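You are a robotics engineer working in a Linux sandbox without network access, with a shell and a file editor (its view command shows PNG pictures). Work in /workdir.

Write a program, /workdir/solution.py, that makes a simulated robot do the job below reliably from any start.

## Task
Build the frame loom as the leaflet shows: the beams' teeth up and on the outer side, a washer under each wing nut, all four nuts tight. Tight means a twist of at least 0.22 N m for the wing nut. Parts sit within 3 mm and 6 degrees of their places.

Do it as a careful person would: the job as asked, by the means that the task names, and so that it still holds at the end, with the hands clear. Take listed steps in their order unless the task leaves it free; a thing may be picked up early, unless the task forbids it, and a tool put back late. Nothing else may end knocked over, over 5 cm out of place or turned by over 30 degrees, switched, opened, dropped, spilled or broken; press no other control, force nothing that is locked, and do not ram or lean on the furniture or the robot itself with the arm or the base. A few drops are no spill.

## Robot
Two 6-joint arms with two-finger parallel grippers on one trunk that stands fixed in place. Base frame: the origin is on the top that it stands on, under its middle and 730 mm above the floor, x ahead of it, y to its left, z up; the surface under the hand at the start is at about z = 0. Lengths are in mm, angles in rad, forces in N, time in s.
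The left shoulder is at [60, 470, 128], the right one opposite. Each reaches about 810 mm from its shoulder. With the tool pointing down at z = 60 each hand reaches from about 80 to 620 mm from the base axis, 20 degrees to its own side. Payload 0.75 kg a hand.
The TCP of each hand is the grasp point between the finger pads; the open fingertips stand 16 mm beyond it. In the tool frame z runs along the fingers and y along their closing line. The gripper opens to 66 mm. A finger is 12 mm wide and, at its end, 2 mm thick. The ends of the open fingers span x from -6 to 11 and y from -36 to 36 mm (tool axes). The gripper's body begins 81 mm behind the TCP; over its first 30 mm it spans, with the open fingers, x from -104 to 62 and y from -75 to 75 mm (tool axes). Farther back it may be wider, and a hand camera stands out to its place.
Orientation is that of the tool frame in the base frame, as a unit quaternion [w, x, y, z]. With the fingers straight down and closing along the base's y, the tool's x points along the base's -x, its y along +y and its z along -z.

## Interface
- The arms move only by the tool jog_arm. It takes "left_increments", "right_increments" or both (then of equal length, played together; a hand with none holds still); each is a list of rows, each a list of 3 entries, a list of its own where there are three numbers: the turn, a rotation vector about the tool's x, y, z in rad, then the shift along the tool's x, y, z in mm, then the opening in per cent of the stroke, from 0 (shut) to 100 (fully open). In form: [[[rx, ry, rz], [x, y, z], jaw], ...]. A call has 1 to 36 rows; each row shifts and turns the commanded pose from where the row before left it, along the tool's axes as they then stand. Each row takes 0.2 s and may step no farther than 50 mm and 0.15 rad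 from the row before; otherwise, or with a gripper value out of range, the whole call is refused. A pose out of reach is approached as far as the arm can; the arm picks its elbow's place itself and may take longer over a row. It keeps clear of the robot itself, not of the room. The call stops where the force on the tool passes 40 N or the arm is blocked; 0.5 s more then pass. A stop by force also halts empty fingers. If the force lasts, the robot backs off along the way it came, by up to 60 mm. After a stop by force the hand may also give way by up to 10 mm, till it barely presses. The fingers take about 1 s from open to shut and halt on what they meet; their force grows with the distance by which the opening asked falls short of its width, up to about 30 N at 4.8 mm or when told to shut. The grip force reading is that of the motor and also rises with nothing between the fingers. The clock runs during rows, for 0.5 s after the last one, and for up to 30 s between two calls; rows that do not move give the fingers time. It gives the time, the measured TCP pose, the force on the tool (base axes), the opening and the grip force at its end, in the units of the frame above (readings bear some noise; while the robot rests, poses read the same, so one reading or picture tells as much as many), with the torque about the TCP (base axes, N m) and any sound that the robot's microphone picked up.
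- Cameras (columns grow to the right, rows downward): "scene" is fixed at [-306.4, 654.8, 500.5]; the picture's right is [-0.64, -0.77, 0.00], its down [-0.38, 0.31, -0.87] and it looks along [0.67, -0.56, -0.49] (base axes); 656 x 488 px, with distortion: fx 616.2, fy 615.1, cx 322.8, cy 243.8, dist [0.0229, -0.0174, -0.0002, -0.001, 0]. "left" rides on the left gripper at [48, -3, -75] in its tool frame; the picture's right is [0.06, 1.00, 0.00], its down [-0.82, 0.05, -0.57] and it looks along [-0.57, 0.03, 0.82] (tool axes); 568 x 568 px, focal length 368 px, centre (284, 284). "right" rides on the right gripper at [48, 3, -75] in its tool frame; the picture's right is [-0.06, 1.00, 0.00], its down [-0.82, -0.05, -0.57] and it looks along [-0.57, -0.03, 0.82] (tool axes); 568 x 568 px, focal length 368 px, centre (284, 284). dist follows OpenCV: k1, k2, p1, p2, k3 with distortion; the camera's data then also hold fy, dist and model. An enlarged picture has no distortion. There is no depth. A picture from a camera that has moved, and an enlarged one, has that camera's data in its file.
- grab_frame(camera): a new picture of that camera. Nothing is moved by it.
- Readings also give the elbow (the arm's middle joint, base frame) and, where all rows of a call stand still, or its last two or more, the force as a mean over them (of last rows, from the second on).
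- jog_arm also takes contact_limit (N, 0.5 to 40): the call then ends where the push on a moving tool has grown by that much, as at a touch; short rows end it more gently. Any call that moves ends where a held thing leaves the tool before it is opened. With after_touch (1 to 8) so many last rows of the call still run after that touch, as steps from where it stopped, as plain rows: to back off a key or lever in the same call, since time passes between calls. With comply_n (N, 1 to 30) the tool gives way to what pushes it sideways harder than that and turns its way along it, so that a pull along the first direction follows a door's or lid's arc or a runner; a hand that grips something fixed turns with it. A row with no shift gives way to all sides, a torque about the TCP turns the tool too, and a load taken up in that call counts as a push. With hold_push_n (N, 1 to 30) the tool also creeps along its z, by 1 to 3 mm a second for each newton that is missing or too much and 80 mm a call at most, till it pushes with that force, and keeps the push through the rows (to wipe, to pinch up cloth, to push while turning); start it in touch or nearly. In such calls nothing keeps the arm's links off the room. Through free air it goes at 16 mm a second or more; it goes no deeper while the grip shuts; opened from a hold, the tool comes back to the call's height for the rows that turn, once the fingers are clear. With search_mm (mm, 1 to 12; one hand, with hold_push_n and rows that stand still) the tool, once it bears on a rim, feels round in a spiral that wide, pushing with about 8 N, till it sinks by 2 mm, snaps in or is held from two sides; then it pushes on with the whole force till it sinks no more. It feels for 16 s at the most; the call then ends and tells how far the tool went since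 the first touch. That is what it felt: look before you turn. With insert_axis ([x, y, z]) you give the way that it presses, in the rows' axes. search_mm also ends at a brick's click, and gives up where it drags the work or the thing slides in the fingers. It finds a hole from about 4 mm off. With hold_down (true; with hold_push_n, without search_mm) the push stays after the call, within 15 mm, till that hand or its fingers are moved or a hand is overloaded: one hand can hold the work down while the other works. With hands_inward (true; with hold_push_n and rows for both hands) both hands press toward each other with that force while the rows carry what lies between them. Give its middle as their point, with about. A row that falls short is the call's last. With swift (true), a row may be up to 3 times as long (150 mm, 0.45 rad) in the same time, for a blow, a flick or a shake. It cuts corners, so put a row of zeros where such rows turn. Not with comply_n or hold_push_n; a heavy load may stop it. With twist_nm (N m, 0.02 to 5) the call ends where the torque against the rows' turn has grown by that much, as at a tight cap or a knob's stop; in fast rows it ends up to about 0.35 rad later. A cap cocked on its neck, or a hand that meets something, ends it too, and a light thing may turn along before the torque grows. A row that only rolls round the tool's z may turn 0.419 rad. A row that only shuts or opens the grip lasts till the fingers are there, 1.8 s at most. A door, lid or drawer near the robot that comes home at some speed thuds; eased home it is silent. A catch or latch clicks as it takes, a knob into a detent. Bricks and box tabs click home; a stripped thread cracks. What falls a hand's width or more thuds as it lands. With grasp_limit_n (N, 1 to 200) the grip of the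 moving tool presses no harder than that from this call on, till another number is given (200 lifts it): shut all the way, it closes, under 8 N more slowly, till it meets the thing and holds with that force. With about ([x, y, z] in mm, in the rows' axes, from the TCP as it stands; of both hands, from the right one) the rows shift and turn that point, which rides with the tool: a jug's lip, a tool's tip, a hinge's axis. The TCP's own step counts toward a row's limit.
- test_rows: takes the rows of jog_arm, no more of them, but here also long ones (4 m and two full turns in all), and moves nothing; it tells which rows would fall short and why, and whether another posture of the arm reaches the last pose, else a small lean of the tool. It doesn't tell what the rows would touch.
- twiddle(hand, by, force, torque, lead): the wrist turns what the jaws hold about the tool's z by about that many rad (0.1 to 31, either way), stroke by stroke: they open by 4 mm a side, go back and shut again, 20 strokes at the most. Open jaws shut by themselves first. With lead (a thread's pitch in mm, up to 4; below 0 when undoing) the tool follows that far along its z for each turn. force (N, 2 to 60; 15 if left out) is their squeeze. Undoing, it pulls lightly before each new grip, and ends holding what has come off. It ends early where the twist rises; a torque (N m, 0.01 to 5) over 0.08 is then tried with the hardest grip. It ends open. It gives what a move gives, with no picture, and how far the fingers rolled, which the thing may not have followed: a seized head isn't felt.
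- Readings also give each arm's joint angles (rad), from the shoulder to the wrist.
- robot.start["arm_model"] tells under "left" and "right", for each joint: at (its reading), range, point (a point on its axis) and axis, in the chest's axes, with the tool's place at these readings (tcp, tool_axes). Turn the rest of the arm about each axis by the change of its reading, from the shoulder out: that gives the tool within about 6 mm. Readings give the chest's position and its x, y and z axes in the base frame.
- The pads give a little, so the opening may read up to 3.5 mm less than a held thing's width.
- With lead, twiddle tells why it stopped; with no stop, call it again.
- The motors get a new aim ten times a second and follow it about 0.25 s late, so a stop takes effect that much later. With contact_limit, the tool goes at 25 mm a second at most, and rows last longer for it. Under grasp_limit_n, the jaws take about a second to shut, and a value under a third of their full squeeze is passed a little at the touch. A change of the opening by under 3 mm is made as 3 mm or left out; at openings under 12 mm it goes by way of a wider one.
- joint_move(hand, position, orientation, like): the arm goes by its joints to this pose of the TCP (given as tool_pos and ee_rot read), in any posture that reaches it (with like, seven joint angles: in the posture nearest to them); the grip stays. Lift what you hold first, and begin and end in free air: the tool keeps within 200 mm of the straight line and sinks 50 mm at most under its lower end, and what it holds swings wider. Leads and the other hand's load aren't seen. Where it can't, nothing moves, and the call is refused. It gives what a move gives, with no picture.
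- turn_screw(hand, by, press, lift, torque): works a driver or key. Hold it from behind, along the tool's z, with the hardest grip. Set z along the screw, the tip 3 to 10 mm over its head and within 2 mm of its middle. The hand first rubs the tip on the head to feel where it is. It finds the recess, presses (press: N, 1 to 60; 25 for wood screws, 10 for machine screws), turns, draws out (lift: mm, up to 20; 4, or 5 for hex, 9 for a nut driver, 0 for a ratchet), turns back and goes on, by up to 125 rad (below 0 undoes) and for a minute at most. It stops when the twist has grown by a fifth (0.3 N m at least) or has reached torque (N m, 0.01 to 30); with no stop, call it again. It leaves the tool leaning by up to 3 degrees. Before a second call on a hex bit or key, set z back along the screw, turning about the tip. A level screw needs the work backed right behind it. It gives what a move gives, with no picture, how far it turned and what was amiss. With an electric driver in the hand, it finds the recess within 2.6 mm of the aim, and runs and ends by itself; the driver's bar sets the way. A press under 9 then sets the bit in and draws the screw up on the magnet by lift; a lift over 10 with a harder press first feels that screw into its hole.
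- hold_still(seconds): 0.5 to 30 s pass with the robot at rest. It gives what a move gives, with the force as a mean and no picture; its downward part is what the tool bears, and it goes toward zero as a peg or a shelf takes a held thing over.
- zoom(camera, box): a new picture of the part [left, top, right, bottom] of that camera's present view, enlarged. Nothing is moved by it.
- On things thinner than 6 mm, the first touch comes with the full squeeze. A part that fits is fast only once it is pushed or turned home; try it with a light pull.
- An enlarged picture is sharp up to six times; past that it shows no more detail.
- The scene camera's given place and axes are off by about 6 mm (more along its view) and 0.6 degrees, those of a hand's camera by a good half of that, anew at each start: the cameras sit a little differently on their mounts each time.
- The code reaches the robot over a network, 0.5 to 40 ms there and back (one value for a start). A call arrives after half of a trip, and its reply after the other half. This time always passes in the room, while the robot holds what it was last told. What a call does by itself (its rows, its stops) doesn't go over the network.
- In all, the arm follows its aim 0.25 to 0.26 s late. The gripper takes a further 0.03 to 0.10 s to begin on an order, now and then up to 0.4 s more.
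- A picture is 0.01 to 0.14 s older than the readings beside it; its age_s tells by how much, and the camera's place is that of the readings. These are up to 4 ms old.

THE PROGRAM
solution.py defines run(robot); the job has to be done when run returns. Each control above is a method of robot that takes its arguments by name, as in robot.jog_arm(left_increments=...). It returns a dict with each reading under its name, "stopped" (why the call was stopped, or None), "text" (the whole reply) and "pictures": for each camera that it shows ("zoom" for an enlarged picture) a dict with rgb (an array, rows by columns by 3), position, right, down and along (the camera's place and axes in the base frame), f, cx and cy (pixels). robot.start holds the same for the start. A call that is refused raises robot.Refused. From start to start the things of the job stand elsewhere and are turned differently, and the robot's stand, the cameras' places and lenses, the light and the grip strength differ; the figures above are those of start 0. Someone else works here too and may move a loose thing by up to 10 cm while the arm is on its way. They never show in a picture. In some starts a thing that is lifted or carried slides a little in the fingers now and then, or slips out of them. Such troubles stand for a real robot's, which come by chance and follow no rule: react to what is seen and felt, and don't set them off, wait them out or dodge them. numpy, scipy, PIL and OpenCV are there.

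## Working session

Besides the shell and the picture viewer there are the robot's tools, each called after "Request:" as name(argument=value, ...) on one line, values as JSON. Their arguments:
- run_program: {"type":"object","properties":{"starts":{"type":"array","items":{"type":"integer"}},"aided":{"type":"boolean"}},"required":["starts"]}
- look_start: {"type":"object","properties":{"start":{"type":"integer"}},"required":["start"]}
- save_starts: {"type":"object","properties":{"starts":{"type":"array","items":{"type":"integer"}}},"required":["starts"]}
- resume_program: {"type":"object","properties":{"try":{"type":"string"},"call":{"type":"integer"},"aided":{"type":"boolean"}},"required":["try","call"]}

Start 0 reads:
clock: 0.0
left_tool_pos: [327.1, 133.5, 211.7]
left_ee_rot: [-0.007, 0.002, 1.0, 0.009]
left_force: [0.0, 0.2, 0.1]
left_torque: [0.0, -0.01, 0.01]
left_opening: 66.1
left_grasp_force: 0.1
left_joint angles: [0.901, 0.258, 0.0, 1.283, 0.0, 1.623, 0.895]
left_elbow: [143.0, 364.9, 402.9]
right_tool_pos: [341.7, -81.4, 210.7]
right_ee_rot: [-0.007, -0.005, 1.0, -0.009]
right_force: [-0.1, -0.3, -1.2]
right_torque: [0.0, 0.02, -0.04]
right_opening: 66.1
right_grasp_force: 0.1
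right_joint angles: [0.942, 0.463, 0.0, 0.974, 0.002, 1.73, 0.932]
right_elbow: [170.0, -318.8, 370.0]
chest position: [-0.0, 0.1, 128.2]
chest axes: [[1.0, 0.0004, 0.0], [-0.0004, 1.0, 0.0], [0.0, 0.0, 1.0]]
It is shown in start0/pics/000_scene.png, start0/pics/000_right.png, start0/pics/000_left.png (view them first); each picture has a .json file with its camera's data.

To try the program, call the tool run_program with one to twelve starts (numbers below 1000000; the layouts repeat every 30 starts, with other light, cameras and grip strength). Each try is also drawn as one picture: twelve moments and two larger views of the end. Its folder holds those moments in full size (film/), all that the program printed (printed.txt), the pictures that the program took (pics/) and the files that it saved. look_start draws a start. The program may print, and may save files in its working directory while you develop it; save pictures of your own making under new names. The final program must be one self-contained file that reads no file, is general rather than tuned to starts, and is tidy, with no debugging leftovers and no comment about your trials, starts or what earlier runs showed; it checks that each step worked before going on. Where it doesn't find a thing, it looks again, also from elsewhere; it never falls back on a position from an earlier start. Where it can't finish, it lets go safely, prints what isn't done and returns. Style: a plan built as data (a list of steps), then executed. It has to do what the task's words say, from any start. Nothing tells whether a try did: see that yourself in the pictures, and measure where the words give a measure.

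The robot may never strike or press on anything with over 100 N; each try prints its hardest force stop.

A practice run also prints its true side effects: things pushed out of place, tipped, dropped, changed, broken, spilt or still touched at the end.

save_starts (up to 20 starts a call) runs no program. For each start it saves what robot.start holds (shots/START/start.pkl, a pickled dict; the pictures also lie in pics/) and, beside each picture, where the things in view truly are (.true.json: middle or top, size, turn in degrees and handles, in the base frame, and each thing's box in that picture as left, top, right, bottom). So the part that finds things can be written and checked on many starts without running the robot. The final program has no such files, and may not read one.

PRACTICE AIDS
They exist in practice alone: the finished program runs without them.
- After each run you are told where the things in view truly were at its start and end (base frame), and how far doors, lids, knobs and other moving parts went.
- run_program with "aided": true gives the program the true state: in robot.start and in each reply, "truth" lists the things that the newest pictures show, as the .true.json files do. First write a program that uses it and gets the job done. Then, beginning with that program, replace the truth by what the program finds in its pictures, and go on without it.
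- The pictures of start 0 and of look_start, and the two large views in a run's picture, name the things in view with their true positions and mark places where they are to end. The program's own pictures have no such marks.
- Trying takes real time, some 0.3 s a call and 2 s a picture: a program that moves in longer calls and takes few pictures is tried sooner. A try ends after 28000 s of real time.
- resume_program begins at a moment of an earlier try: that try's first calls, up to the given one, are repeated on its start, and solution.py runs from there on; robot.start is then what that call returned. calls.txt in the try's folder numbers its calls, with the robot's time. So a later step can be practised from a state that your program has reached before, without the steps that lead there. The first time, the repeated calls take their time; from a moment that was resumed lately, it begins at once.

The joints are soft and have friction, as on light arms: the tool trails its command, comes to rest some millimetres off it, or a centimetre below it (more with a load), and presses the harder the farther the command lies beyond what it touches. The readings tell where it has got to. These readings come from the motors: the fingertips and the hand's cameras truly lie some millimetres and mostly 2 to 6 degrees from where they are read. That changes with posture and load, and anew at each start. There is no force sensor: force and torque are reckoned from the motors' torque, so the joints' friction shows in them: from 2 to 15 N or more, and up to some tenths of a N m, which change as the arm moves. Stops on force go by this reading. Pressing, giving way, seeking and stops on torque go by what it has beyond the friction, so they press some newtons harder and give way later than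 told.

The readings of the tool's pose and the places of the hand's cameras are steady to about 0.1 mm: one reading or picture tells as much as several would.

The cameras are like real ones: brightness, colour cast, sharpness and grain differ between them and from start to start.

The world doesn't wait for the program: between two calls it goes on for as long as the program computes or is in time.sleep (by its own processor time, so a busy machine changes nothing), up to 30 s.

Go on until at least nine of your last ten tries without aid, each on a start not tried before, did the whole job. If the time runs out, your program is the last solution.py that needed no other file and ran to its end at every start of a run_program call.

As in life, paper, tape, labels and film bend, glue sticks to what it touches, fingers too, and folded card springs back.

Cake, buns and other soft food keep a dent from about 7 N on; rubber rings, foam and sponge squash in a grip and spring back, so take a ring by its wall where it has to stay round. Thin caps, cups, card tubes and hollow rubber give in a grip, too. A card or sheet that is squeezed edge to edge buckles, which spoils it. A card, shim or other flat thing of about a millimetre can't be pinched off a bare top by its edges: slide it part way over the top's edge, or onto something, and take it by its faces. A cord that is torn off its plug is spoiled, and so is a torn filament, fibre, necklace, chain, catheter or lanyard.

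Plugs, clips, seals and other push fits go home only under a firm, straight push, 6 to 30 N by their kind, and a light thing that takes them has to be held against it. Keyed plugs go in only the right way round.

```bash
cd /workdir; ls -laR . | head -50; cat start0/pics/*.json; nproc; free -g; python3 -V; pip list 2>/dev/null
```

```text
.:
total 16
drwxr-xr-x  4 agent agent 4096 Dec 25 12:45 .
drwxr-xr-x 22 root  root  4096 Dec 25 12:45 ..
drwxr-xr-x  2 agent agent 4096 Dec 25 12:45 pics
drwxr-xr-x  3 agent agent 4096 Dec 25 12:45 start0

./pics:
total 8
drwxr-xr-x 2 agent agent 4096 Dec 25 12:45 .
drwxr-xr-x 4 agent agent 4096 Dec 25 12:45 ..

./start0:
total 12
drwxr-xr-x 3 agent agent 4096 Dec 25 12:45 .
drwxr-xr-x 4 agent agent 4096 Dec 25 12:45 ..
drwxr-xr-x 2 agent agent 4096 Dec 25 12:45 pics

./start0/pics:
total 1436
drwxr-xr-x 2 agent agent   4096 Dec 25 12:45 .
drwxr-xr-x 3 agent agent   4096 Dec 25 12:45 ..
-rw-r--r-- 1 agent agent    194 Jan  1  1970 000_left.json
-rw-r--r-- 1 agent agent 432227 Jan  1  1970 000_left.png
-rw-r--r-- 1 agent agent    197 Jan  1  1970 000_right.json
-rw-r--r-- 1 agent agent 489414 Jan  1  1970 000_right.png
-rw-r--r-- 1 agent agent    276 Jan  1  1970 000_scene.json
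-rw-r--r-- 1 agent agent 523217 Jan  1  1970 000_scene.png
{"position": [281.2, 129.1, 286.9], "right": [-0.0545, 0.9983, 0.0194], "down": [0.8258, 0.0341, 0.563], "along": [0.5614, 0.0467, -0.8263], "f": 368.1, "cx": 284.0, "cy": 284.0, "age_s": 0.032}{"position": [294.9, -77.9, 286.0], "right": [0.0497, 0.9986, -0.0172], "down": [0.8259, -0.0314, 0.5629], "along": [0.5616, -0.0422, -0.8263], "f": 368.1, "cx": 284.0, "cy": 284.0, "age_s": 0.043}{"position": [-306.4, 654.8, 500.5], "right": [-0.6389, -0.7693, 0.0], "down": [-0.3776, 0.3136, -0.8712], "along": [0.6702, -0.5567, -0.4909], "f": 616.2, "cx": 322.8, "cy": 243.8, "fy": 615.1, "dist": [0.0229, -0.0174, -0.0002, -0.001, 0], "model": "radial", "age_s": 0.095}2
               total        used        free      shared  buff/cache   available
Mem:               3           0           3           0           0           3
Swap:              0           0           0
Python 3.13.15
```

View /workdir/start0/pics/000_scene.png

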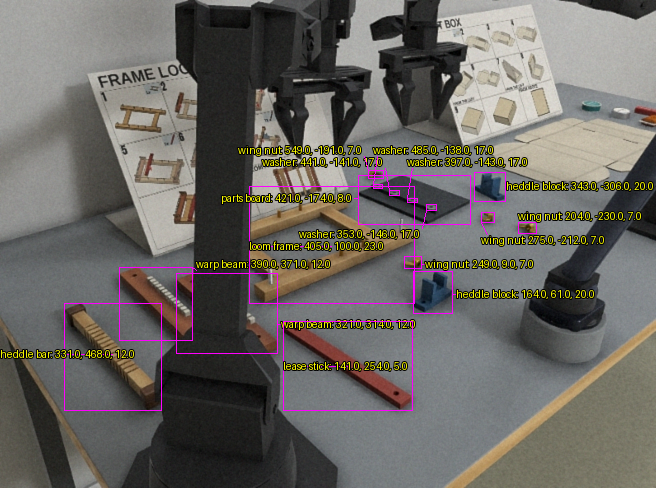

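View /workdir/start0/pics/000_right.png

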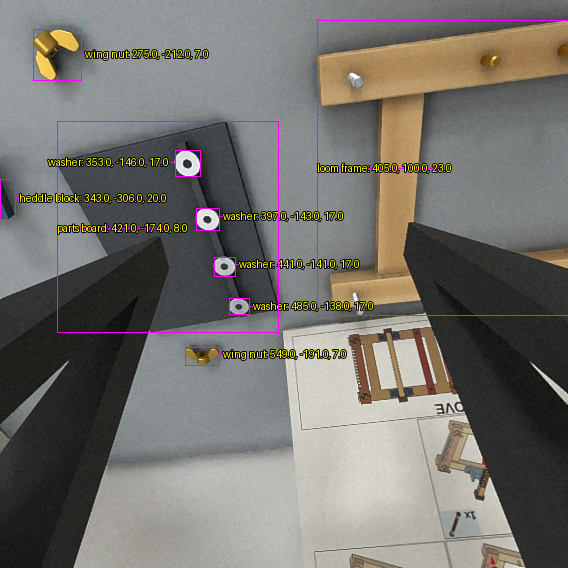

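View /workdir/start0/pics/000_left.png

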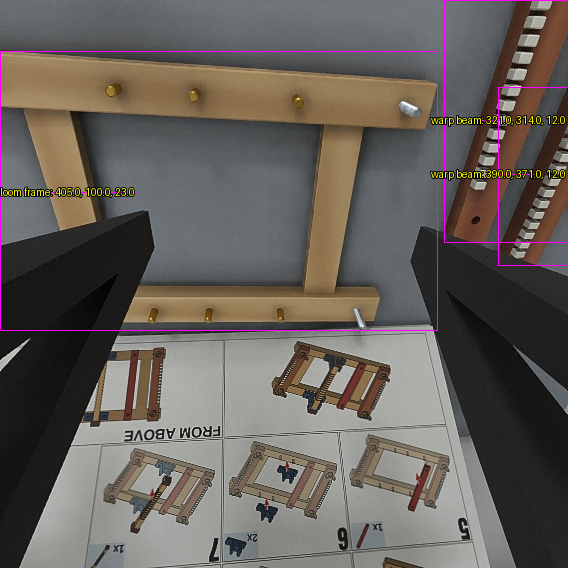

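Request:
save_starts(starts=[0,1,2,3,4,5,6,7,8,9,10,11,12,13,14,15,16,17,18,19])

```text
shots/0: start.pkl, pics/000_scene.true.json, pics/000_right.true.json, pics/000_left.true.json
shots/1: start.pkl, pics/000_scene.true.json, pics/000_right.true.json, pics/000_left.true.json
shots/2: start.pkl, pics/000_scene.true.json, pics/000_right.true.json, pics/000_left.true.json
shots/3: start.pkl, pics/000_scene.true.json, pics/000_right.true.json, pics/000_left.true.json
shots/4: start.pkl, pics/000_scene.true.json, pics/000_right.true.json, pics/000_left.true.json
shots/5: start.pkl, pics/000_scene.true.json, pics/000_right.true.json, pics/000_left.true.json
shots/6: start.pkl, pics/000_scene.true.json, pics/000_right.true.json, pics/000_left.true.json
shots/7: start.pkl, pics/000_scene.true.json, pics/000_right.true.json, pics/000_left.true.json
shots/8: start.pkl, pics/000_scene.true.json, pics/000_right.true.json, pics/000_left.true.json
shots/9: start.pkl, pics/000_scene.true.json, pics/000_right.true.json, pics/000_left.true.json
shots/10: start.pkl, pics/000_scene.true.json, pics/000_right.true.json, pics/000_left.true.json
shots/11: start.pkl, pics/000_scene.true.json, pics/000_right.true.json, pics/000_left.true.json
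shots/12: start.pkl, pics/000_scene.true.json, pics/000_right.true.json, pics/000_left.true.json
shots/13: start.pkl, pics/000_scene.true.json, pics/000_right.true.json, pics/000_left.true.json
shots/14: start.pkl, pics/000_scene.true.json, pics/000_right.true.json, pics/000_left.true.json
shots/15: start.pkl, pics/000_scene.true.json, pics/000_right.true.json, pics/000_left.true.json
shots/16: start.pkl, pics/000_scene.true.json, pics/000_right.true.json, pics/000_left.true.json
shots/17: start.pkl, pics/000_scene.true.json, pics/000_right.true.json, pics/000_left.true.json
shots/18: start.pkl, pics/000_scene.true.json, pics/000_right.true.json, pics/000_left.true.json
shots/19: start.pkl, pics/000_scene.true.json, pics/000_right.true.json, pics/000_left.true.json
```

Request:
look_start(start=1)

```text
clock: 0.0
left_tool_pos: [291.7, 200.8, 311.7]
left_ee_rot: [-0.007, 0.002, 1.0, 0.007]
left_force: [0.4, -1.1, -0.1]
left_torque: [0.04, 0.0, -0.02]
left_opening: 65.9
left_grasp_force: 0.1
left_joint angles: [0.86, 0.04, 0.0, 1.239, 0.002, 1.883, 0.855]
left_elbow: [107.1, 416.0, 425.0]
right_tool_pos: [341.7, -84.3, 238.9]
right_ee_rot: [-0.007, -0.004, 1.0, -0.009]
right_force: [-0.5, 0.6, -0.6]
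right_torque: [0.03, -0.01, 0.03]
right_opening: 65.9
right_grasp_force: 0.0
right_joint angles: [0.941, 0.478, 0.0, 0.852, 0.0, 1.834, 0.932]
right_elbow: [173.2, -316.0, 366.9]
chest position: [0.1, 0.1, 128.0]
chest axes: [[1.0, 0.0, 0.0], [0.0, 1.0, 0.0], [0.0, 0.0, 1.0]]
pictures: runs/002_start1/pics/000_scene.png, runs/002_start1/pics/000_right.png, runs/002_start1/pics/000_left.png
```

Request:
save_starts(starts=[20,21,22,23,24,25,26,27,28,29])

```text
shots/20: start.pkl, pics/000_scene.true.json, pics/000_right.true.json, pics/000_left.true.json
shots/21: start.pkl, pics/000_scene.true.json, pics/000_right.true.json, pics/000_left.true.json
shots/22: start.pkl, pics/000_scene.true.json, pics/000_right.true.json, pics/000_left.true.json
shots/23: start.pkl, pics/000_scene.true.json, pics/000_right.true.json, pics/000_left.true.json
shots/24: start.pkl, pics/000_scene.true.json, pics/000_right.true.json, pics/000_left.true.json
shots/25: start.pkl, pics/000_scene.true.json, pics/000_right.true.json, pics/000_left.true.json
shots/26: start.pkl, pics/000_scene.true.json, pics/000_right.true.json, pics/000_left.true.json
shots/27: start.pkl, pics/000_scene.true.json, pics/000_right.true.json, pics/000_left.true.json
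shots/28: start.pkl, pics/000_scene.true.json, pics/000_right.true.json, pics/000_left.true.json
shots/29: start.pkl, pics/000_scene.true.json, pics/000_right.true.json, pics/000_left.true.json
```

```bash
cd /workdir; ls shots/0 shots/0/pics; cat shots/0/pics/000_scene.true.json; python3 -c "
import pickle
d=pickle.load(open('shots/0/start.pkl','rb'))
for k,v in d.items():
    if k!='pictures': print(k,repr(v)[:3000])
print({k:{kk:(vv if kk!='rgb' else vv.shape) for kk,vv in v.items()} for k,v in d['pictures'].items()})
"; python3 -c "
import numpy,scipy,cv2,PIL;print(numpy.__version__,scipy.__version__,cv2.__version__,PIL.__version__)
try:
  import matplotlib;print('mpl')
except Exception as e: print(e)
"; which gcc g++ cc
```

```text
shots/0:
pics
start.pkl

shots/0/pics:
000_left.json
000_left.png
000_left.true.json
000_right.json
000_right.png
000_right.true.json
000_scene.json
000_scene.png
000_scene.true.json
{"time_s": 0.0, "things": [{"name": "loom frame", "centre": [405.0, 100.0, 23.0], "size": [300.0, 198.0, 45.0], "yaw": -92.0, "tilt": 0, "foot_top_z": [0.0, 45.0], "box": [249, 186, 414, 303]}, {"name": "warp beam", "centre": [321.0, 314.0, 12.0], "size": [30.0, 210.0, 23.0], "yaw": -90.0, "tilt": 0, "foot_top_z": [0.0, 23.0], "box": [176, 273, 277, 353]}, {"name": "warp beam", "centre": [390.0, 371.0, 12.0], "size": [30.0, 210.0, 23.0], "yaw": -90.0, "tilt": 0, "foot_top_z": [0.0, 23.0], "box": [119, 267, 192, 340]}, {"name": "washer", "centre": [353.0, -146.0, 17.0], "size": [18.0, 18.0, 2.0], "yaw": 94.0, "tilt": 0, "foot_top_z": [16.0, 18.0], "box": [426, 204, 436, 210]}, {"name": "washer", "centre": [397.0, -143.0, 17.0], "size": [18.0, 18.0, 2.0], "yaw": 94.0, "tilt": 0, "foot_top_z": [16.0, 18.0], "box": [407, 198, 417, 202]}, {"name": "washer", "centre":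 [441.0, -141.0, 17.0], "size": [18.0, 18.0, 2.0], "yaw": 94.0, "tilt": 0, "foot_top_z": [16.0, 18.0], "box": [389, 190, 399, 195]}, {"name": "washer", "centre": [485.0, -138.0, 17.0], "size": [18.0, 18.0, 2.0], "yaw": 94.0, "tilt": 0, "foot_top_z": [16.0, 18.0], "box": [373, 184, 382, 188]}, {"name": "heddle block", "centre": [164.0, 61.0, 20.0], "size": [64.0, 20.0, 40.0], "yaw": 94.0, "tilt": 0, "foot_top_z": [0.0, 40.0], "box": [413, 271, 452, 313]}, {"name": "heddle block", "centre": [343.0, -306.0, 20.0], "size": [64.0, 20.0, 40.0], "yaw": 170.0, "tilt": 0, "foot_top_z": [0.0, 40.0], "box": [474, 172, 505, 201]}, {"name": "heddle bar", "centre": [331.0, 468.0, 12.0], "size": [24.0, 222.0, 24.0], "yaw": 92.0, "tilt": 0, "foot_top_z": [0.0, 24.0], "box": [64, 303, 161, 410]}, {"name": "lease stick", "centre": [141.0, 254.0, 5.0], "size": [20.0, 200.0, 9.0], "yaw": -85.0, "tilt": 0, "foot_top_z": [0.0, 9.0], "box": [283, 321, 412, 410]}, {"name": "wing nut", "centre": [204.0, -230.0, 7.0], "size": [35.0, 14.0, 18.0], "yaw": 175.0, "tilt": 90, "foot_top_z": [0.0, 14.0], "box": [518, 222, 536, 233]}, {"name": "wing nut", "centre": [549.0, -191.0, 7.0], "size": [35.0, 14.0, 18.0], "yaw": -97.0, "tilt": 90, "foot_top_z": [0.0, 14.0], "box": [368, 170, 383, 178]}, {"name": "wing nut", "centre": [275.0, -212.0, 7.0], "size": [35.0, 14.0, 18.0], "yaw": 120.0, "tilt": 90, "foot_top_z": [0.0, 14.0], "box": [481, 212, 494, 222]}, {"name": "wing nut", "centre": [249.0, 9.0, 7.0], "size": [35.0, 14.0, 18.0], "yaw": 92.0, "tilt": 90, "foot_top_z": [0.0, 14.0], "box": [404, 256, 421, 268]}, {"name": "parts board", "centre": [421.0, -174.0, 8.0], "size": [130.0, 170.0, 16.0], "yaw": -86.0, "tilt": 0, "foot_top_z": [0.0, 16.0], "box": [358, 175, 470, 224]}]}stopped None
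text 'clock: 0.0\nleft_tool_pos: [327.1, 133.5, 211.7]\nleft_ee_rot: [-0.007, 0.002, 1.0, 0.009]\nleft_force: [0.0, 0.2, 0.1]\nleft_torque: [0.0, -0.01, 0.01]\nleft_opening: 66.1\nleft_grasp_force: 0.1\nleft_joint angles: [0.901, 0.258, 0.0, 1.283, 0.0, 1.623, 0.895]\nleft_elbow: [143.0, 364.9, 402.9]\nright_tool_pos: [341.7, -81.4, 210.7]\nright_ee_rot: [-0.007, -0.005, 1.0, -0.009]\nright_force: [-0.1, -0.3, -1.2]\nright_torque: [0.0, 0.02, -0.04]\nright_opening: 66.1\nright_grasp_force: 0.1\nright_joint angles: [0.942, 0.463, 0.0, 0.974, 0.002, 1.73, 0.932]\nright_elbow: [170.0, -318.8, 370.0]\nchest position: [-0.0, 0.1, 128.2]\nchest axes: [[1.0, 0.0004, 0.0], [-0.0004, 1.0, 0.0], [0.0, 0.0, 1.0]]'
clock 0.0
left_tool_pos [327.1, 133.5, 211.7]
left_ee_rot [-0.007, 0.002, 1.0, 0.009]
left_force [0.0, 0.2, 0.1]
left_torque [0.0, -0.01, 0.01]
left_opening 66.1
left_grasp_force 0.1
left_joint angles [0.901, 0.258, 0.0, 1.283, 0.0, 1.623, 0.895]
left_elbow [143.0, 364.9, 402.9]
right_tool_pos [341.7, -81.4, 210.7]
right_ee_rot [-0.007, -0.005, 1.0, -0.009]
right_force [-0.1, -0.3, -1.2]
right_torque [0.0, 0.02, -0.04]
right_opening 66.1
right_grasp_force 0.1
right_joint angles [0.942, 0.463, 0.0, 0.974, 0.002, 1.73, 0.932]
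right_elbow [170.0, -318.8, 370.0]
chest position [-0.0, 0.1, 128.2]
chest axes [[1.0, 0.0004, 0.0], [-0.0004, 1.0, 0.0], [0.0, 0.0, 1.0]]
arm_model {'left': {'at': [0.89989, 0.25901, 0.0, 1.28317, 0.00087, 1.62228, 0.89466], 'range': [[-3.05433, 3.05433], [-1.81514, 1.22173], [0.0, 0.0], [0.03491, 3.10669], [-3.05433, 3.05433], [-1.8326, 2.19911], [-3.05433, 3.05433]], 'point': [[60.0, 470.0, -48.0], [60.0, 470.0, 0.0], [60.0, 470.0, 0.0], [143.5, 364.7, 274.8], [267.8, 208.1, 280.5], [330.0, 129.8, 283.4], [328.4, 131.6, 178.7]], 'axis': [[0.0, 0.0, -1.0], [0.7833, 0.6216, 0.0], [0.0, 0.0, 0.0], [0.7833, 0.6216, 0.0], [-0.6214, 0.783, -0.0287], [0.7833, 0.6216, -0.0008], [0.0148, -0.0174, 0.9997]], 'slides': [False, False, False, False, False, False, False], 'tcp': [327.1, 133.3, 83.7], 'tool_axes': [[-0.9999, 0.0044, 0.0141], [0.0046, 0.9998, 0.0173], [-0.014, 0.0174, -0.9998]]}, 'right': {'at': [0.943, 0.46199, 0.0, 0.97354, 0.0014, 1.7291, 0.93201], 'range': [[-3.05433, 3.05433], [-1.81514, 1.22173], [0.0, 0.0], [0.03491, 3.10669], [-3.05433, 3.05433], [-1.8326, 2.19911], [-3.05433, 3.05433]], 'point': [[60.0, -470.0, -48.0], [60.0, -470.0, 0.0], [60.0, -470.0, 0.0], [169.8, -318.6, 242.0], [286.2, -158.2, 269.0], [344.4, -78.0, 282.5], [342.9, -79.9, 177.8]], 'axis': [[0.0, 0.0, 1.0], [-0.8094, 0.5873, 0.0], [0.0, 0.0, 0.0], [-0.8094, 0.5873, 0.0], [0.582, 0.802, 0.1349], [-0.8095, 0.5872, 0.0014], [-0.0147, -0.0179, -0.9997]], 'slides': [False, False, False, False, False, False, False], 'tcp': [341.6, -81.6, 82.8], 'tool_axes': [[-0.9998, -0.0103, 0.014], [-0.0105, 0.9998, -0.0177], [-0.0139, -0.0179, -0.9997]]}}
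{'scene': {'position': array([-306.4,  654.8,  500.5]), 'right': array([-0.6389, -0.7693,  0.    ]), 'down': array([-0.3776,  0.3136, -0.8712]), 'along': array([ 0.6702, -0.5567, -0.4909]), 'f': 616.2, 'cx': 322.8, 'cy': 243.8, 'fy': 615.1, 'dist': array([ 0.0229, -0.0174, -0.0002, -0.001 ,  0.    ]), 'model': 'radial', 'age_s': 0.095, 'rgb': (488, 656, 3)}, 'right': {'position': array([294.9, -77.9, 286. ]), 'right': array([ 0.0497,  0.9986, -0.0172]), 'down': array([ 0.8259, -0.0314,  0.5629]), 'along': array([ 0.5616, -0.0422, -0.8263]), 'f': 368.1, 'cx': 284.0, 'cy': 284.0, 'age_s': 0.043, 'rgb': (568, 568, 3)}, 'left': {'position': array([281.2, 129.1, 286.9]), 'right': array([-0.0545,  0.9983,  0.0194]), 'down': array([0.8258, 0.0341, 0.563 ]), 'along': array([ 0.5614,  0.0467, -0.8263]), 'f': 368.1, 'cx': 284.0, 'cy': 284.0, 'age_s': 0.032, 'rgb': (568, 568, 3)}}
2.3.5 1.16.1 4.12.0 12.3.0
No module named 'matplotlib'which: no gcc in (/usr/local/sbin:/usr/local/bin:/usr/sbin:/usr/bin:/sbin:/bin)
which: no g++ in (/usr/local/sbin:/usr/local/bin:/usr/sbin:/usr/bin:/sbin:/bin)
which: no cc in (/usr/local/sbin:/usr/local/bin:/usr/sbin:/usr/bin:/sbin:/bin)
```

View /workdir/runs/002_start1/pics/000_scene.png

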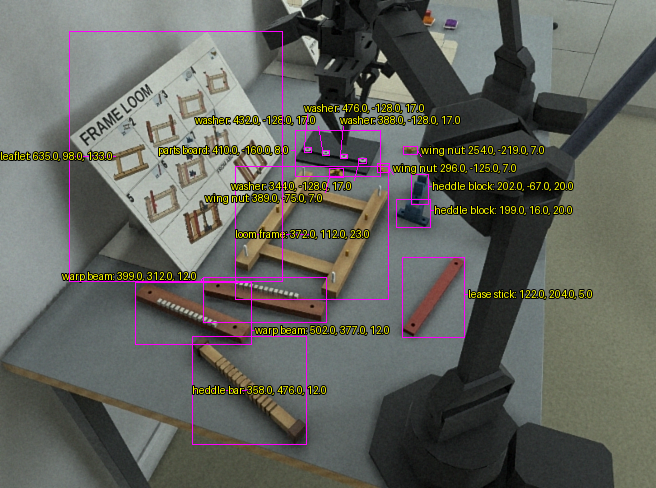

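```bash
cd /workdir; mkdir -p tools tmp; cat > tools/tab.py <<'E'
import json,pickle,numpy as np
for s in range(30):
    th={}
    for c in ['scene','left','right']:
        for t in json.load(open(f'shots/{s}/pics/000_{c}.true.json'))['things']:
            th[(t['name'],tuple(t['centre']))]=t
    d=pickle.load(open(f'shots/{s}/start.pkl','rb'))
    print(s,'cam',d['pictures']['scene']['position'].round(0),'L',np.round(d['left_tool_pos']),'R',np.round(d['right_tool_pos']), 'sh',d['arm_model']['left']['point'][1])
    o=''
    for k in sorted(th):
        t=th[k]
        if t['name']=='washer': continue
        nm={'loom frame':'F','warp beam':'B','heddle block':'K','heddle bar':'H','lease stick':'S','wing nut':'n','parts board':'P','leaflet':'L'}.get(t['name'],t['name'])
        o+=f" {nm}({t['centre'][0]:.0f},{t['centre'][1]:.0f}|{t['yaw']:.0f}"+(f" t{t['tilt']}" if (t['tilt']!=0 and nm!='n') or (nm=='n' and t['tilt']!=90) else '')+")"
    print('  ',o)
E
python3 tools/tab.py
python3 -c "
from PIL import Image
for k in range(2):
  W=Image.new('RGB',(4*492,4*366))
  for i in range(15):
    W.paste(Image.open(f'shots/{k*15+i}/pics/000_scene.png').resize((492,366)),((i%4)*492,(i//4)*366))
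  W.save(f'tmp/sheet{k}.jpg',quality=90)
"
```

```text
0 cam [-306.  655.  500.] L [327. 134. 212.] R [342. -81. 211.] sh [60.0, 470.0, 0.0]
    H(331,468|92) K(164,61|94) K(343,-306|170) S(141,254|-85) F(405,100|-92) P(421,-174|-86) B(321,314|-90) B(390,371|-90) n(204,-230|175) n(249,9|92) n(275,-212|120) n(549,-191|-97)
1 cam [129. 823. 688.] L [292. 201. 312.] R [342. -84. 239.] sh [60.0, 470.0, 0.0]
    H(358,476|66) K(199,16|-13) K(202,-67|84) L(635,98|-91) S(122,204|164) F(372,112|-94) P(410,-160|-90) B(399,312|-87) B(502,377|83) n(254,-219|10) n(296,-125|-48) n(389,-75|178)
2 cam [ -17.  -32. 1396.] L [319. 152. 269.] R [275. -87. 275.] sh [60.0, 470.0, 0.0]
    H(470,463|-113) K(201,-178|-124) K(239,174|-73) S(107,163|-126) F(388,82|-94) P(410,-160|-90) B(391,291|-82) B(415,367|-87) n(168,-55|-119) n(197,-107|58) n(279,-261|-147) n(468,-255|28)
3 cam [ 103.  322. 1037.] L [276. 223. 320.] R [348. -49. 211.] sh [60.0, 470.0, 0.0]
    H(366,518|97) K(141,-48|-164) K(195,66|38) S(172,228|41) F(382,146|91) P(410,-110|-90) B(419,359|-93) B(453,432|-88) n(239,-208|6) n(285,-110|116) n(290,-175|98) n(533,-174|-149)
4 cam [  59.   95. 1016.] L [322. 267. 237.] R [346. -59. 211.] sh [60.0, 470.0, 0.0]
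    H(304,499|-95) K(81,-110|-106) K(180,-82|-72) S(133,82|-82) F(367,141|-89) P(373,-146|-95) B(242,344|-89) B(348,420|-84) n(211,4|-149) n(232,-56|87) n(250,-203|-67) n(373,-197|-171)
5 cam [ -15. -669.  398.] L [330. 257. 280.] R [285. -34. 211.] sh [60.0, 470.0, 0.0]
    H(394,474|124) K(208,-67|163) K(618,-169|-81) S(121,195|1) F(379,117|85) P(377,-167|-105) B(223,201|-174) B(391,346|100) n(141,-80|132) n(149,9|-41) n(228,-202|-28) n(501,-248|36)
6 cam [ -16.  161. 1020.] L [337. 248. 214.] R [281. -61. 267.] sh [60.0, 470.0, 0.0]
    H(462,443|89) K(225,-263|-5) K(254,-83|-156) S(116,188|-152) F(353,128|-96) P(408,-165|-93) B(372,321|-90) B(390,371|-90) n(146,-10|76) n(185,51|-80) n(299,-242|53) n(363,-271|160)
7 cam [ 156. -732.  314.] L [287. 209. 312.] R [346. -64. 211.] sh [60.0, 470.0, 0.0]
    H(372,424|-84) K(140,-75|-27) K(218,11|-46) S(162,278|-164) F(381,114|-92) P(410,-160|-90) B(372,356|-89) B(472,301|-90) n(236,-138|-19) n(303,-137|-86) n(321,-81|171) n(441,-244|-25)
8 cam [  41.  317. 1007.] L [377. 179. 211.] R [343. -80. 234.] sh [60.0, 470.0, 0.0]
    H(425,477|88) K(217,-245|179) K(225,-83|129) L(631,100|-91) S(124,30|22) F(389,99|-92) P(422,-150|-100) B(230,287|-4) B(424,396|-99) n(298,-192|18) n(402,-210|15) n(557,-189|109)
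9 cam [  76.  336. 1039.] L [322. 146. 212.] R [280. -62. 267.] sh [60.0, 470.0, 0.0]
    H(392,486|-96) K(166,201|33) K(193,37|-93) L(632,87|-91) S(243,198|2) F(404,103|-93) P(361,-154|-93) B(379,294|-92) B(407,374|-88) n(194,-88|-17) n(264,93|9 t121) n(532,-190|-7)
10 cam [  44.  244. 1035.] L [307. 175. 269.] R [338. -97. 211.] sh [60.0, 470.0, 0.0]
    H(333,474|-69) K(116,139|-4) K(214,-39|30) L(625,23|-89) S(193,159|-169) F(396,110|-88) P(413,-132|-85) B(423,305|-87) B(458,381|-95) n(243,-136|-45) n(256,88|-111) n(269,-247|-105)
11 cam [ -76. -504. 1171.] L [326. 137. 244.] R [340. -90. 211.] sh [60.0, 470.0, 0.0]
    H(431,453|91) K(161,-113|-170) K(659,-179|110) S(137,84|159) F(383,101|-87) P(412,-166|-92) B(310,315|-84) B(379,392|-90) n(292,-180|-119) n(377,-77|-13) n(491,-176|44) n(496,-285|154)
12 cam [-1.000e+00  1.750e+02  1.004e+03] L [324. 141. 212.] R [ 326. -135.  240.] sh [60.0, 470.0, 0.0]
    H(304,441|-84) K(153,-4|31) K(235,-208|98) S(192,217|8) F(374,100|-94) P(425,-146|-88) B(370,376|-92) B(401,311|-92) n(175,-91|-167) n(186,-159|156) n(357,-257|99) n(523,-161|-174)
13 cam [ 108.  151. 1038.] L [365. 205. 212.] R [ 325. -134.  212.] sh [60.0, 470.0, 0.0]
    H(384,431|-94) K(257,-172|-163) K(328,-315|-93) S(186,86|-19) F(363,79|-88) P(410,-160|-90) B(330,305|79) B(390,371|-90) n(160,-10|-92) n(199,-59|22) n(289,-238|-35) n(536,-183|-18)
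14 cam [ -37.   56. 1030.] L [340. 244. 251.] R [350. -42. 210.] sh [60.0, 470.0, 0.0]
    H(336,482|-79) K(133,0|62) K(264,155|88) S(132,282|-47) F(396,214|-88) P(412,-60|-99) B(257,570|90) B(402,407|-93) n(226,28|-169) n(248,-140|28) n(473,-93|-129) n(486,-180|27)
15 cam [-348. -462.  343.] L [338. 246. 253.] R [339. -91. 211.] sh [60.0, 470.0, 0.0]
    H(406,508|-106) K(131,-214|-164) K(402,-230|-152) S(64,169|5) F(293,152|-84) P(369,-107|-82) B(337,359|86) B(428,422|-86) n(153,-147|83) n(278,-152|-110) n(401,-115|108) n(463,-128|-86 t79)
16 cam [ -93. -362.  725.] L [310. 282. 341.] R [344. -73. 210.] sh [60.0, 470.0, 0.0]
    H(384,542|111) K(87,57|-19) K(239,-37|-13) S(135,278|-139) F(348,164|-81) P(376,-147|-98) B(338,369|-89) B(377,435|-83) n(94,-86|173) n(129,-120|-27) n(211,-155|19) n(315,-68|-2 t80)
17 cam [  94.  -73. 1047.] L [312. 167. 259.] R [342. -76. 211.] sh [60.0, 470.0, 0.0]
    H(353,460|69) K(176,-38|-152) K(218,98|60) S(195,296|-138) F(393,123|-92) P(345,-140|-65) B(390,309|-90) B(395,361|-88) n(152,48|118) n(185,-236|168) n(429,-272|30) n(543,-195|107)
18 cam [ 101.  141. 1094.] L [319. 271. 256.] R [348. -47. 210.] sh [60.0, 470.0, 0.0]
    H(313,472|75) K(163,-26|-22) K(228,25|-176) S(205,189|-4) F(397,94|-98) P(339,-164|-96) B(343,337|-97) B(490,397|179) n(197,93|-140) n(447,-288|-35) n(529,-274|-30) n(571,-198|-62)
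19 cam [   8.  185. 1044.] L [322. 143. 212.] R [280. -63. 251.] sh [60.0, 470.0, 0.0]
    H(500,469|66) K(235,-140|45) K(504,-290|-10) S(265,400|75) F(394,126|-89) P(389,-149|-80) B(198,203|3) B(390,309|-90) n(196,-52|31) n(226,-254|-36) n(333,-84|-107 t110) n(352,-238|173)
20 cam [ 118.  213. 1027.] L [355. 220. 233.] R [341. -82. 211.] sh [60.0, 470.0, 0.0]
    H(412,421|-92) K(110,54|142) K(259,10|-146) S(157,272|99) F(416,133|-92) P(394,-115|-99) B(345,480|83) B(372,367|-88) n(192,-233|-50) n(197,-142|-98) n(237,-108|24) n(438,-176|-45)
21 cam [  1. 453. 902.] L [366. 200. 212.] R [344. -76. 210.] sh [60.0, 470.0, 0.0]
    H(389,424|-81) K(126,-145|-90) K(377,-284|7) L(622,95|-88) S(162,56|-61) F(395,104|-90) P(378,-153|-102) B(332,307|-86) B(526,363|-91) n(209,-83|150) n(254,-108|-99) n(552,-154|-115)
22 cam [ -33.  131. 1014.] L [315. 161. 273.] R [339. -92. 211.] sh [60.0, 470.0, 0.0]
    H(361,460|-105) K(114,22|138) K(253,-277|-115) S(148,225|-35) F(378,88|-84) P(410,-160|-90) B(360,301|-92) B(371,372|-91) n(239,72|90) n(303,-142|-3) n(354,-222|-122) n(454,-268|-155)
23 cam [-291. -464.  422.] L [304. 289. 300.] R [286.  -8. 210.] sh [60.0, 470.0, 0.0]
    H(340,439|-102) K(189,-138|24) K(246,-196|-16) S(123,254|141) F(354,160|-97) P(351,-95|-91) B(348,359|-90) B(493,514|85) n(115,97|180) n(171,-39|-60) n(366,-173|78) n(467,-105|59)
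24 cam [-279. -498.  366.] L [288. 206. 287.] R [ 336. -104.  245.] sh [60.0, 470.0, 0.0]
    H(406,447|-80) K(122,-116|84) K(276,-264|-52) S(184,60|-170) F(402,106|-86) P(434,-158|-93) B(393,320|-90) B(440,374|-94) n(202,-103|112) n(243,-125|-95) n(263,16|-78) n(381,-79|-155 t130)
25 cam [ 103.  150. 1013.] L [304. 181. 258.] R [ 319. -151.  244.] sh [60.0, 470.0, 0.0]
    H(347,433|-83) K(103,-120|-68) K(261,118|-64) S(166,110|166) F(406,71|-90) P(366,-173|-91) B(357,291|-91) B(474,362|-95) n(237,48|-163) n(282,-250|151) n(397,-215|94) n(522,-197|94)
26 cam [-201. -557.  331.] L [356. 283. 257.] R [341. -85. 211.] sh [60.0, 470.0, 0.0]
    H(442,538|89) K(131,65|-13) K(211,-124|132) S(183,331|157) F(401,131|-87) P(404,-113|-92) B(352,366|86) B(408,424|-88) n(215,157|138) n(245,-49|21) n(441,-141|171) n(444,-212|166)
27 cam [ 114.  112. 1077.] L [298. 191. 255.] R [339. -96. 246.] sh [60.0, 470.0, 0.0]
    H(397,479|68) K(206,43|151) K(269,-185|-4) S(123,131|110) F(405,107|-93) P(413,-164|-98) B(382,308|-87) B(417,385|-90) n(143,-99|27) n(204,-24|-51) n(283,-87|158) n(420,-268|178)
28 cam [ 111.  225. 1024.] L [317. 156. 250.] R [ 270. -101.  269.] sh [60.0, 470.0, 0.0]
    H(362,455|-79) K(166,-24|33) K(273,-280|83) S(173,162|84) F(401,101|-95) P(399,-165|-86) B(359,303|-91) B(525,375|-81) n(177,-121|-141) n(205,-238|58) n(306,-183|-153 t95) n(524,-205|-101)
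29 cam [  91.  162. 1060.] L [312. 166. 277.] R [ 319. -150.  234.] sh [60.0, 470.0, 0.0]
    H(390,355|95) K(89,57|166) K(184,-157|-61) S(130,182|-107) F(382,93|-95) P(367,-161|-79) B(378,483|-84) B(390,290|-88) n(223,57|135) n(232,-18|-107) n(438,-284|72) n(573,-179|18)
```

View /workdir/tmp/sheet0.jpg

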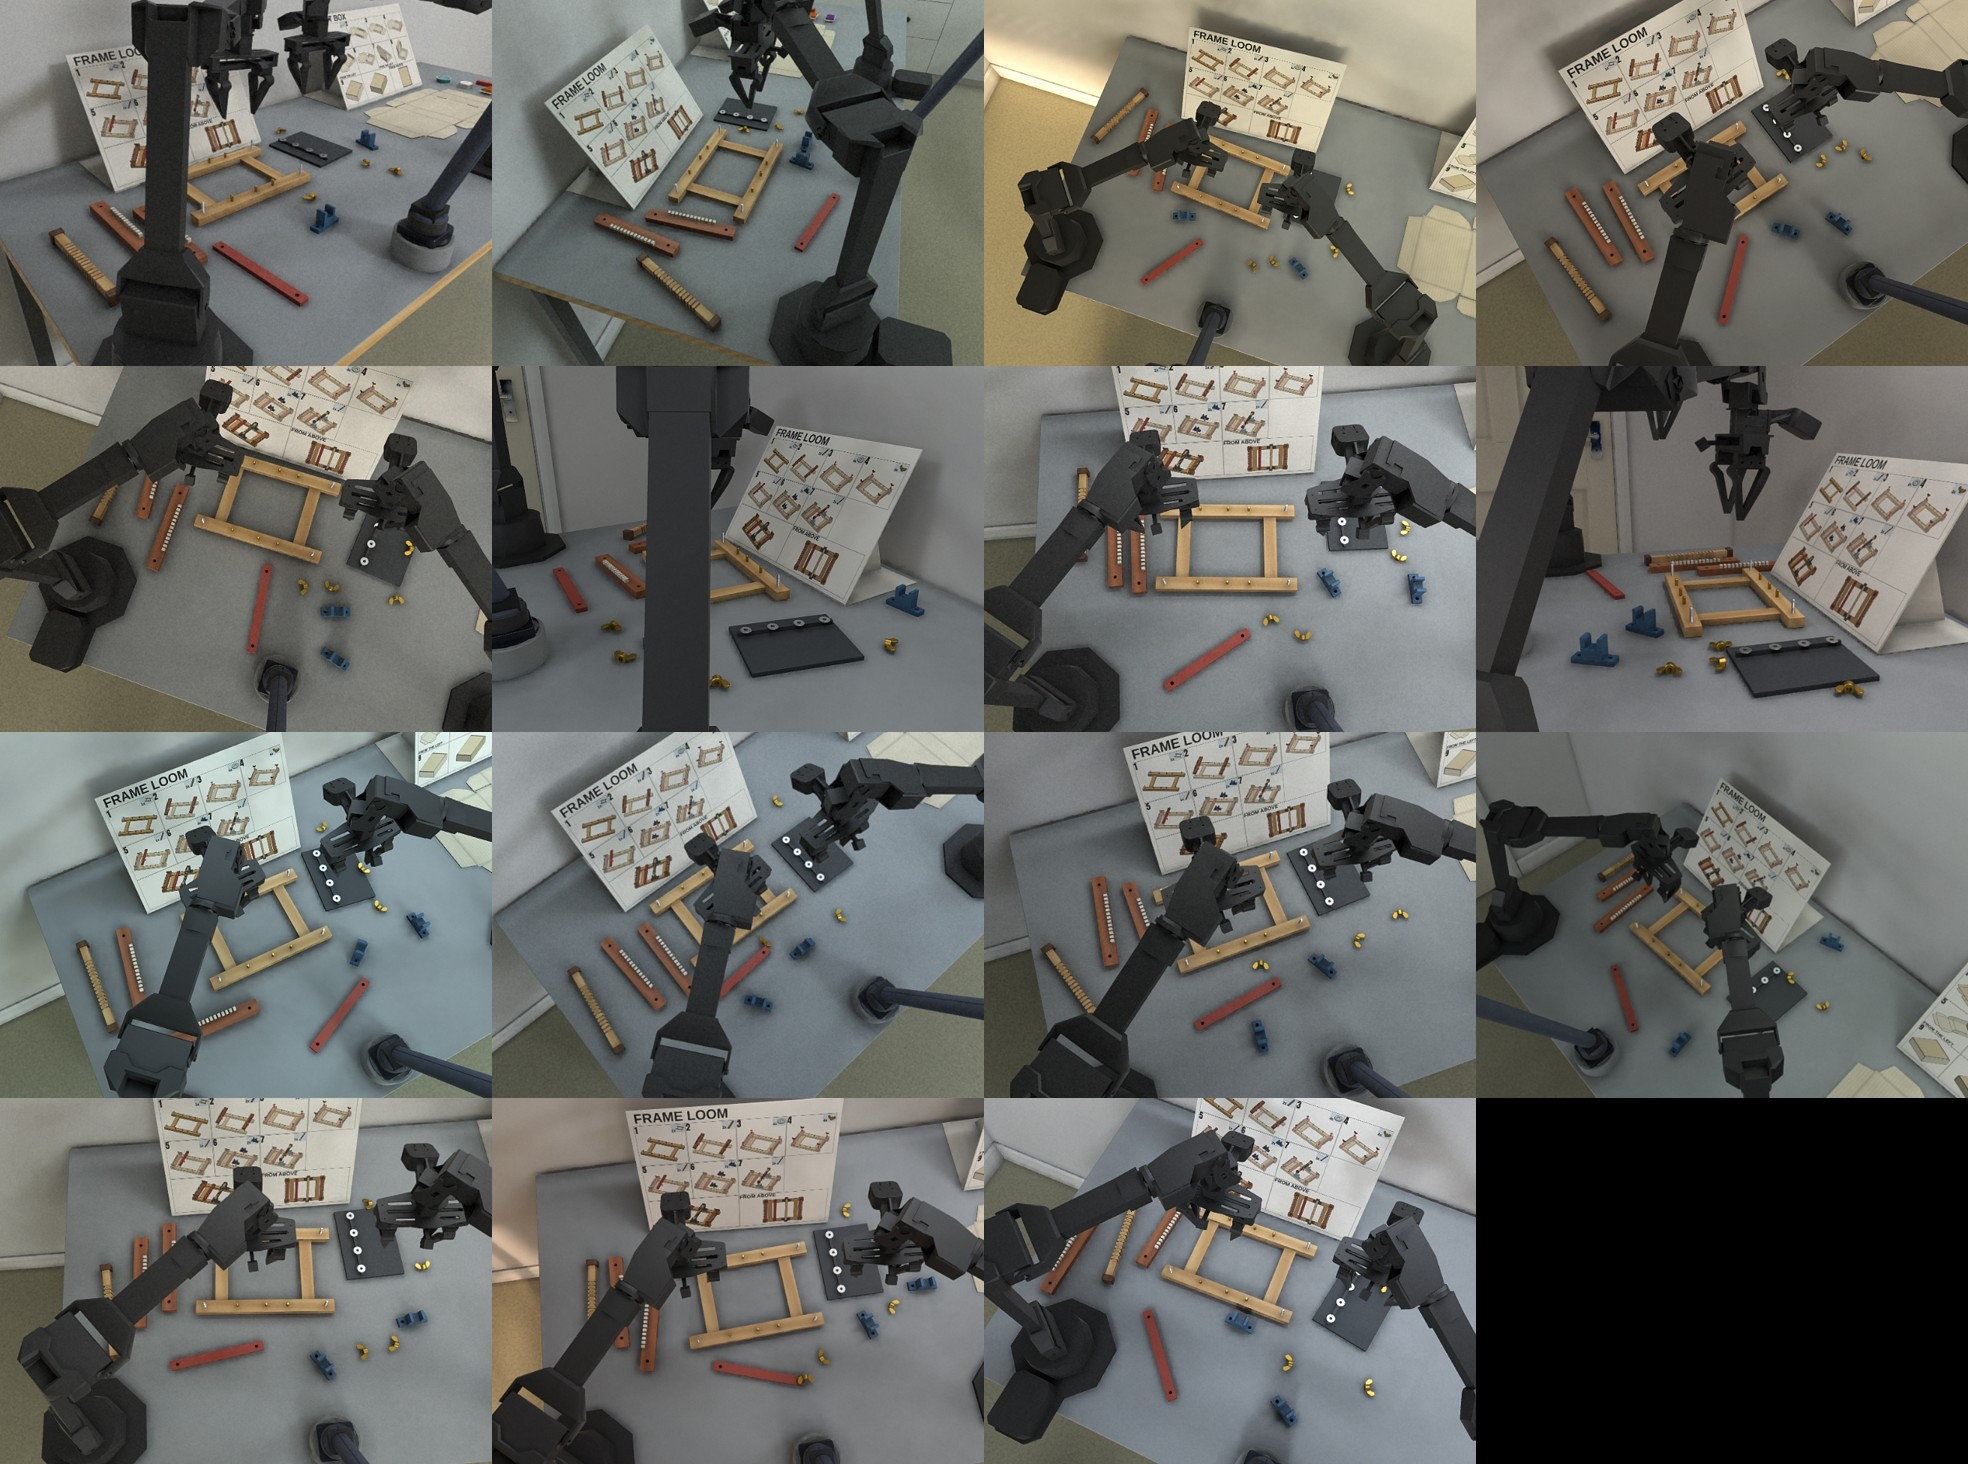

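```bash
cd /workdir; cat > solution.py <<'E'
import numpy as np, time
def run(robot):
    print([m for m in dir(robot) if not m.startswith('_')])
    print(robot.start.get('truth'))
    t=time.time()
    r=robot.zoom(camera='scene',box=[130,0,420,220]); print(r['text'], {k:(v if k!='rgb' else v.shape) for k,v in r['pictures']['zoom'].items()})
    for b in ([140,30,270,110],[260,20,400,100],[140,90,280,170],[180,120,400,220]):
        r=robot.zoom(camera='scene',box=b)
    r=robot.grab_frame(camera='left'); print(r['text'],r.keys())
    r=robot.jog_arm(left_increments=[[[0,0,0],[0,0,-20],100]]*3); print(r['text'],r.keys(), r['pictures'].keys())
    print(time.time()-t)
E
```

```text
(no output)
```

Request:
run_program(starts=[13], aided=true)

```text
start 13: the program ran to its end; ended at 1 s after 7 calls; force stops 0; side effects: none; picture: runs/004_start13/film.png
truly, at the start (base frame, mm): loom frame middle [363.0, 79.0, 23.0], turned -88.0 degrees; warp beam middle [330.0, 305.0, 12.0], turned 79.0 degrees; warp beam middle [390.0, 371.0, 12.0], turned -90.0 degrees; washer middle [344.0, -128.0, 17.0], turned 90.0 degrees; washer middle [388.0, -128.0, 17.0], turned 90.0 degrees; washer middle [432.0, -128.0, 17.0], turned 90.0 degrees; washer middle [476.0, -128.0, 17.0], turned 90.0 degrees; heddle block middle [257.0, -172.0, 20.0], turned -163.0 degrees; heddle block middle [328.0, -315.0, 20.0], turned -93.0 degrees; heddle bar middle [384.0, 431.0, 12.0], turned -94.0 degrees; lease stick middle [186.0, 86.0, 5.0], turned -19.0 degrees; wing nut middle [160.0, -10.0, 16.0], turned -92.0 degrees; wing nut middle [289.0, -238.0, 7.0], turned -35.0 degrees; wing nut middle [199.0, -59.0, 7.0], turned 22.0 degrees; wing nut middle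 [536.0, -183.0, 7.0], turned -18.0 degrees; parts board middle [410.0, -160.0, 8.0], turned -90.0 degrees
truly, at the end (base frame, mm): loom frame middle [363.0, 79.0, 23.0], turned -88.0 degrees; warp beam middle [330.0, 305.0, 12.0], turned 79.0 degrees; warp beam middle [390.0, 371.0, 12.0], turned -90.0 degrees; washer middle [344.0, -128.0, 17.0], turned 90.0 degrees; washer middle [388.0, -128.0, 17.0], turned 90.0 degrees; washer middle [432.0, -128.0, 17.0], turned 90.0 degrees; washer middle [476.0, -128.0, 17.0], turned 90.0 degrees; heddle block middle [257.0, -172.0, 20.0], turned -163.0 degrees; heddle block middle [328.0, -315.0, 20.0], turned -93.0 degrees; heddle bar middle [384.0, 431.0, 12.0], turned -94.0 degrees; lease stick middle [186.0, 86.0, 5.0], turned -19.0 degrees; wing nut middle [160.0, -10.0, 16.0], turned -92.0 degrees; wing nut middle [289.0, -238.0, 7.0], turned -35.0 degrees; wing nut middle [199.0, -59.0, 7.0], turned 22.0 degrees; wing nut middle [536.0, -183.0, 7.0], turned -18.0 degrees; parts board middle [410.0, -160.0, 8.0], turned -90.0 degrees
ar', 'centre': [384.0, 431.0, 12.0], 'size': [24.0, 222.0, 24.0], 'yaw': -94.0, 'tilt': 0, 'foot_top_z': [0.0, 24.0]}, {'name': 'lease stick', 'centre': [186.0, 86.0, 5.0], 'size': [20.0, 200.0, 9.0], 'yaw': -19.0, 'tilt': 0, 'foot_top_z': [0.0, 9.0]}, {'name': 'wing nut', 'centre': [160.0, -10.0, 16.0], 'size': [35.0, 14.0, 18.0], 'yaw': -92.0, 'tilt': 90, 'foot_top_z': [9.0, 23.0]}, {'name': 'wing nut', 'centre': [289.0, -238.0, 7.0], 'size': [35.0, 14.0, 18.0], 'yaw': -35.0, 'tilt': 90, 'foot_top_z': [0.0, 14.0]}, {'name': 'wing nut', 'centre': [199.0, -59.0, 7.0], 'size': [35.0, 14.0, 18.0], 'yaw': 22.0, 'tilt': 90, 'foot_top_z': [0.0, 14.0]}, {'name': 'wing nut', 'centre': [536.0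, -183.0, 7.0], 'size': [35.0, 14.0, 18.0], 'yaw': -18.0, 'tilt': 90, 'foot_top_z': [0.0, 14.0]}, {'name': 'parts board', 'centre': [410.0, -160.0, 8.0], 'size': [130.0, 170.0, 16.0], 'yaw': -90.0, 'tilt': 0, 'foot_top_z': [0.0, 16.0]}]
2.23 times; it has an f, cx and cy of its own {'position': array([ 107.6,  150.9, 1038.5]), 'right': array([-0.1502, -0.9887,  0.    ]), 'down': array([-0.9543,  0.145 , -0.2612]), 'along': array([ 0.2582, -0.0392, -0.9653]), 'f': 1394.3, 'cx': 433.6, 'cy': 541.5, 'age_s': 0.018, 'rgb': (489, 656, 3)}
taken dict_keys(['stopped', 'text', 'taken', 'truth', 'pictures'])
clock: 1.3
left_tool_pos: [363.0, 206.0, 272.6]
left_ee_rot: [-0.009, 0.002, 1.0, 0.009]
left_force: [-1.8, 2.3, -1.6]
left_torque: [-0.04, 0.04, -0.03]
left_opening: 66.0
left_grasp_force: 0.1
left_joint angles: [0.717, 0.182, 0.0, 1.187, -0.002, 1.798, 0.712]
left_elbow: [144.8, 396.0, 412.1]
right_tool_pos: [324.8, -134.5, 211.9]
right_ee_rot: [-0.008, -0.004, 1.0, -0.01]
right_force: [-1.1, -1.5, 0.1]
right_torque: [0.0, -0.02, 0.02]
right_opening: 66.0
right_grasp_force: 0.0
right_joint angles: [0.902, 0.251, 0.0, 1.292, 0.002, 1.623, 0.894]
right_elbow: [142.0, -366.2, 403.8]
left joints allow a turn about the tool's z of: [3.665, -2.269]
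chest position: [-0.0, 0.2, 128.1]
chest axes: [[1.0, 0.0, 0.0], [0.0, 1.0, 0.0], [0.0, 0.0, 1.0]] dict_keys(['stopped', 'text', 'clock', 'left_tool_pos', 'left_ee_rot', 'left_force', 'left_torque', 'left_opening', 'left_grasp_force', 'left_joint angles', 'left_elbow', 'right_tool_pos', 'right_ee_rot', 'right_force', 'right_torque', 'right_opening', 'right_grasp_force', 'right_joint angles', 'right_elbow', "left joints allow a turn about the tool's z of", 'chest position', 'chest axes', 'truth', 'pictures']) dict_keys([])
4.8436198234558105
```

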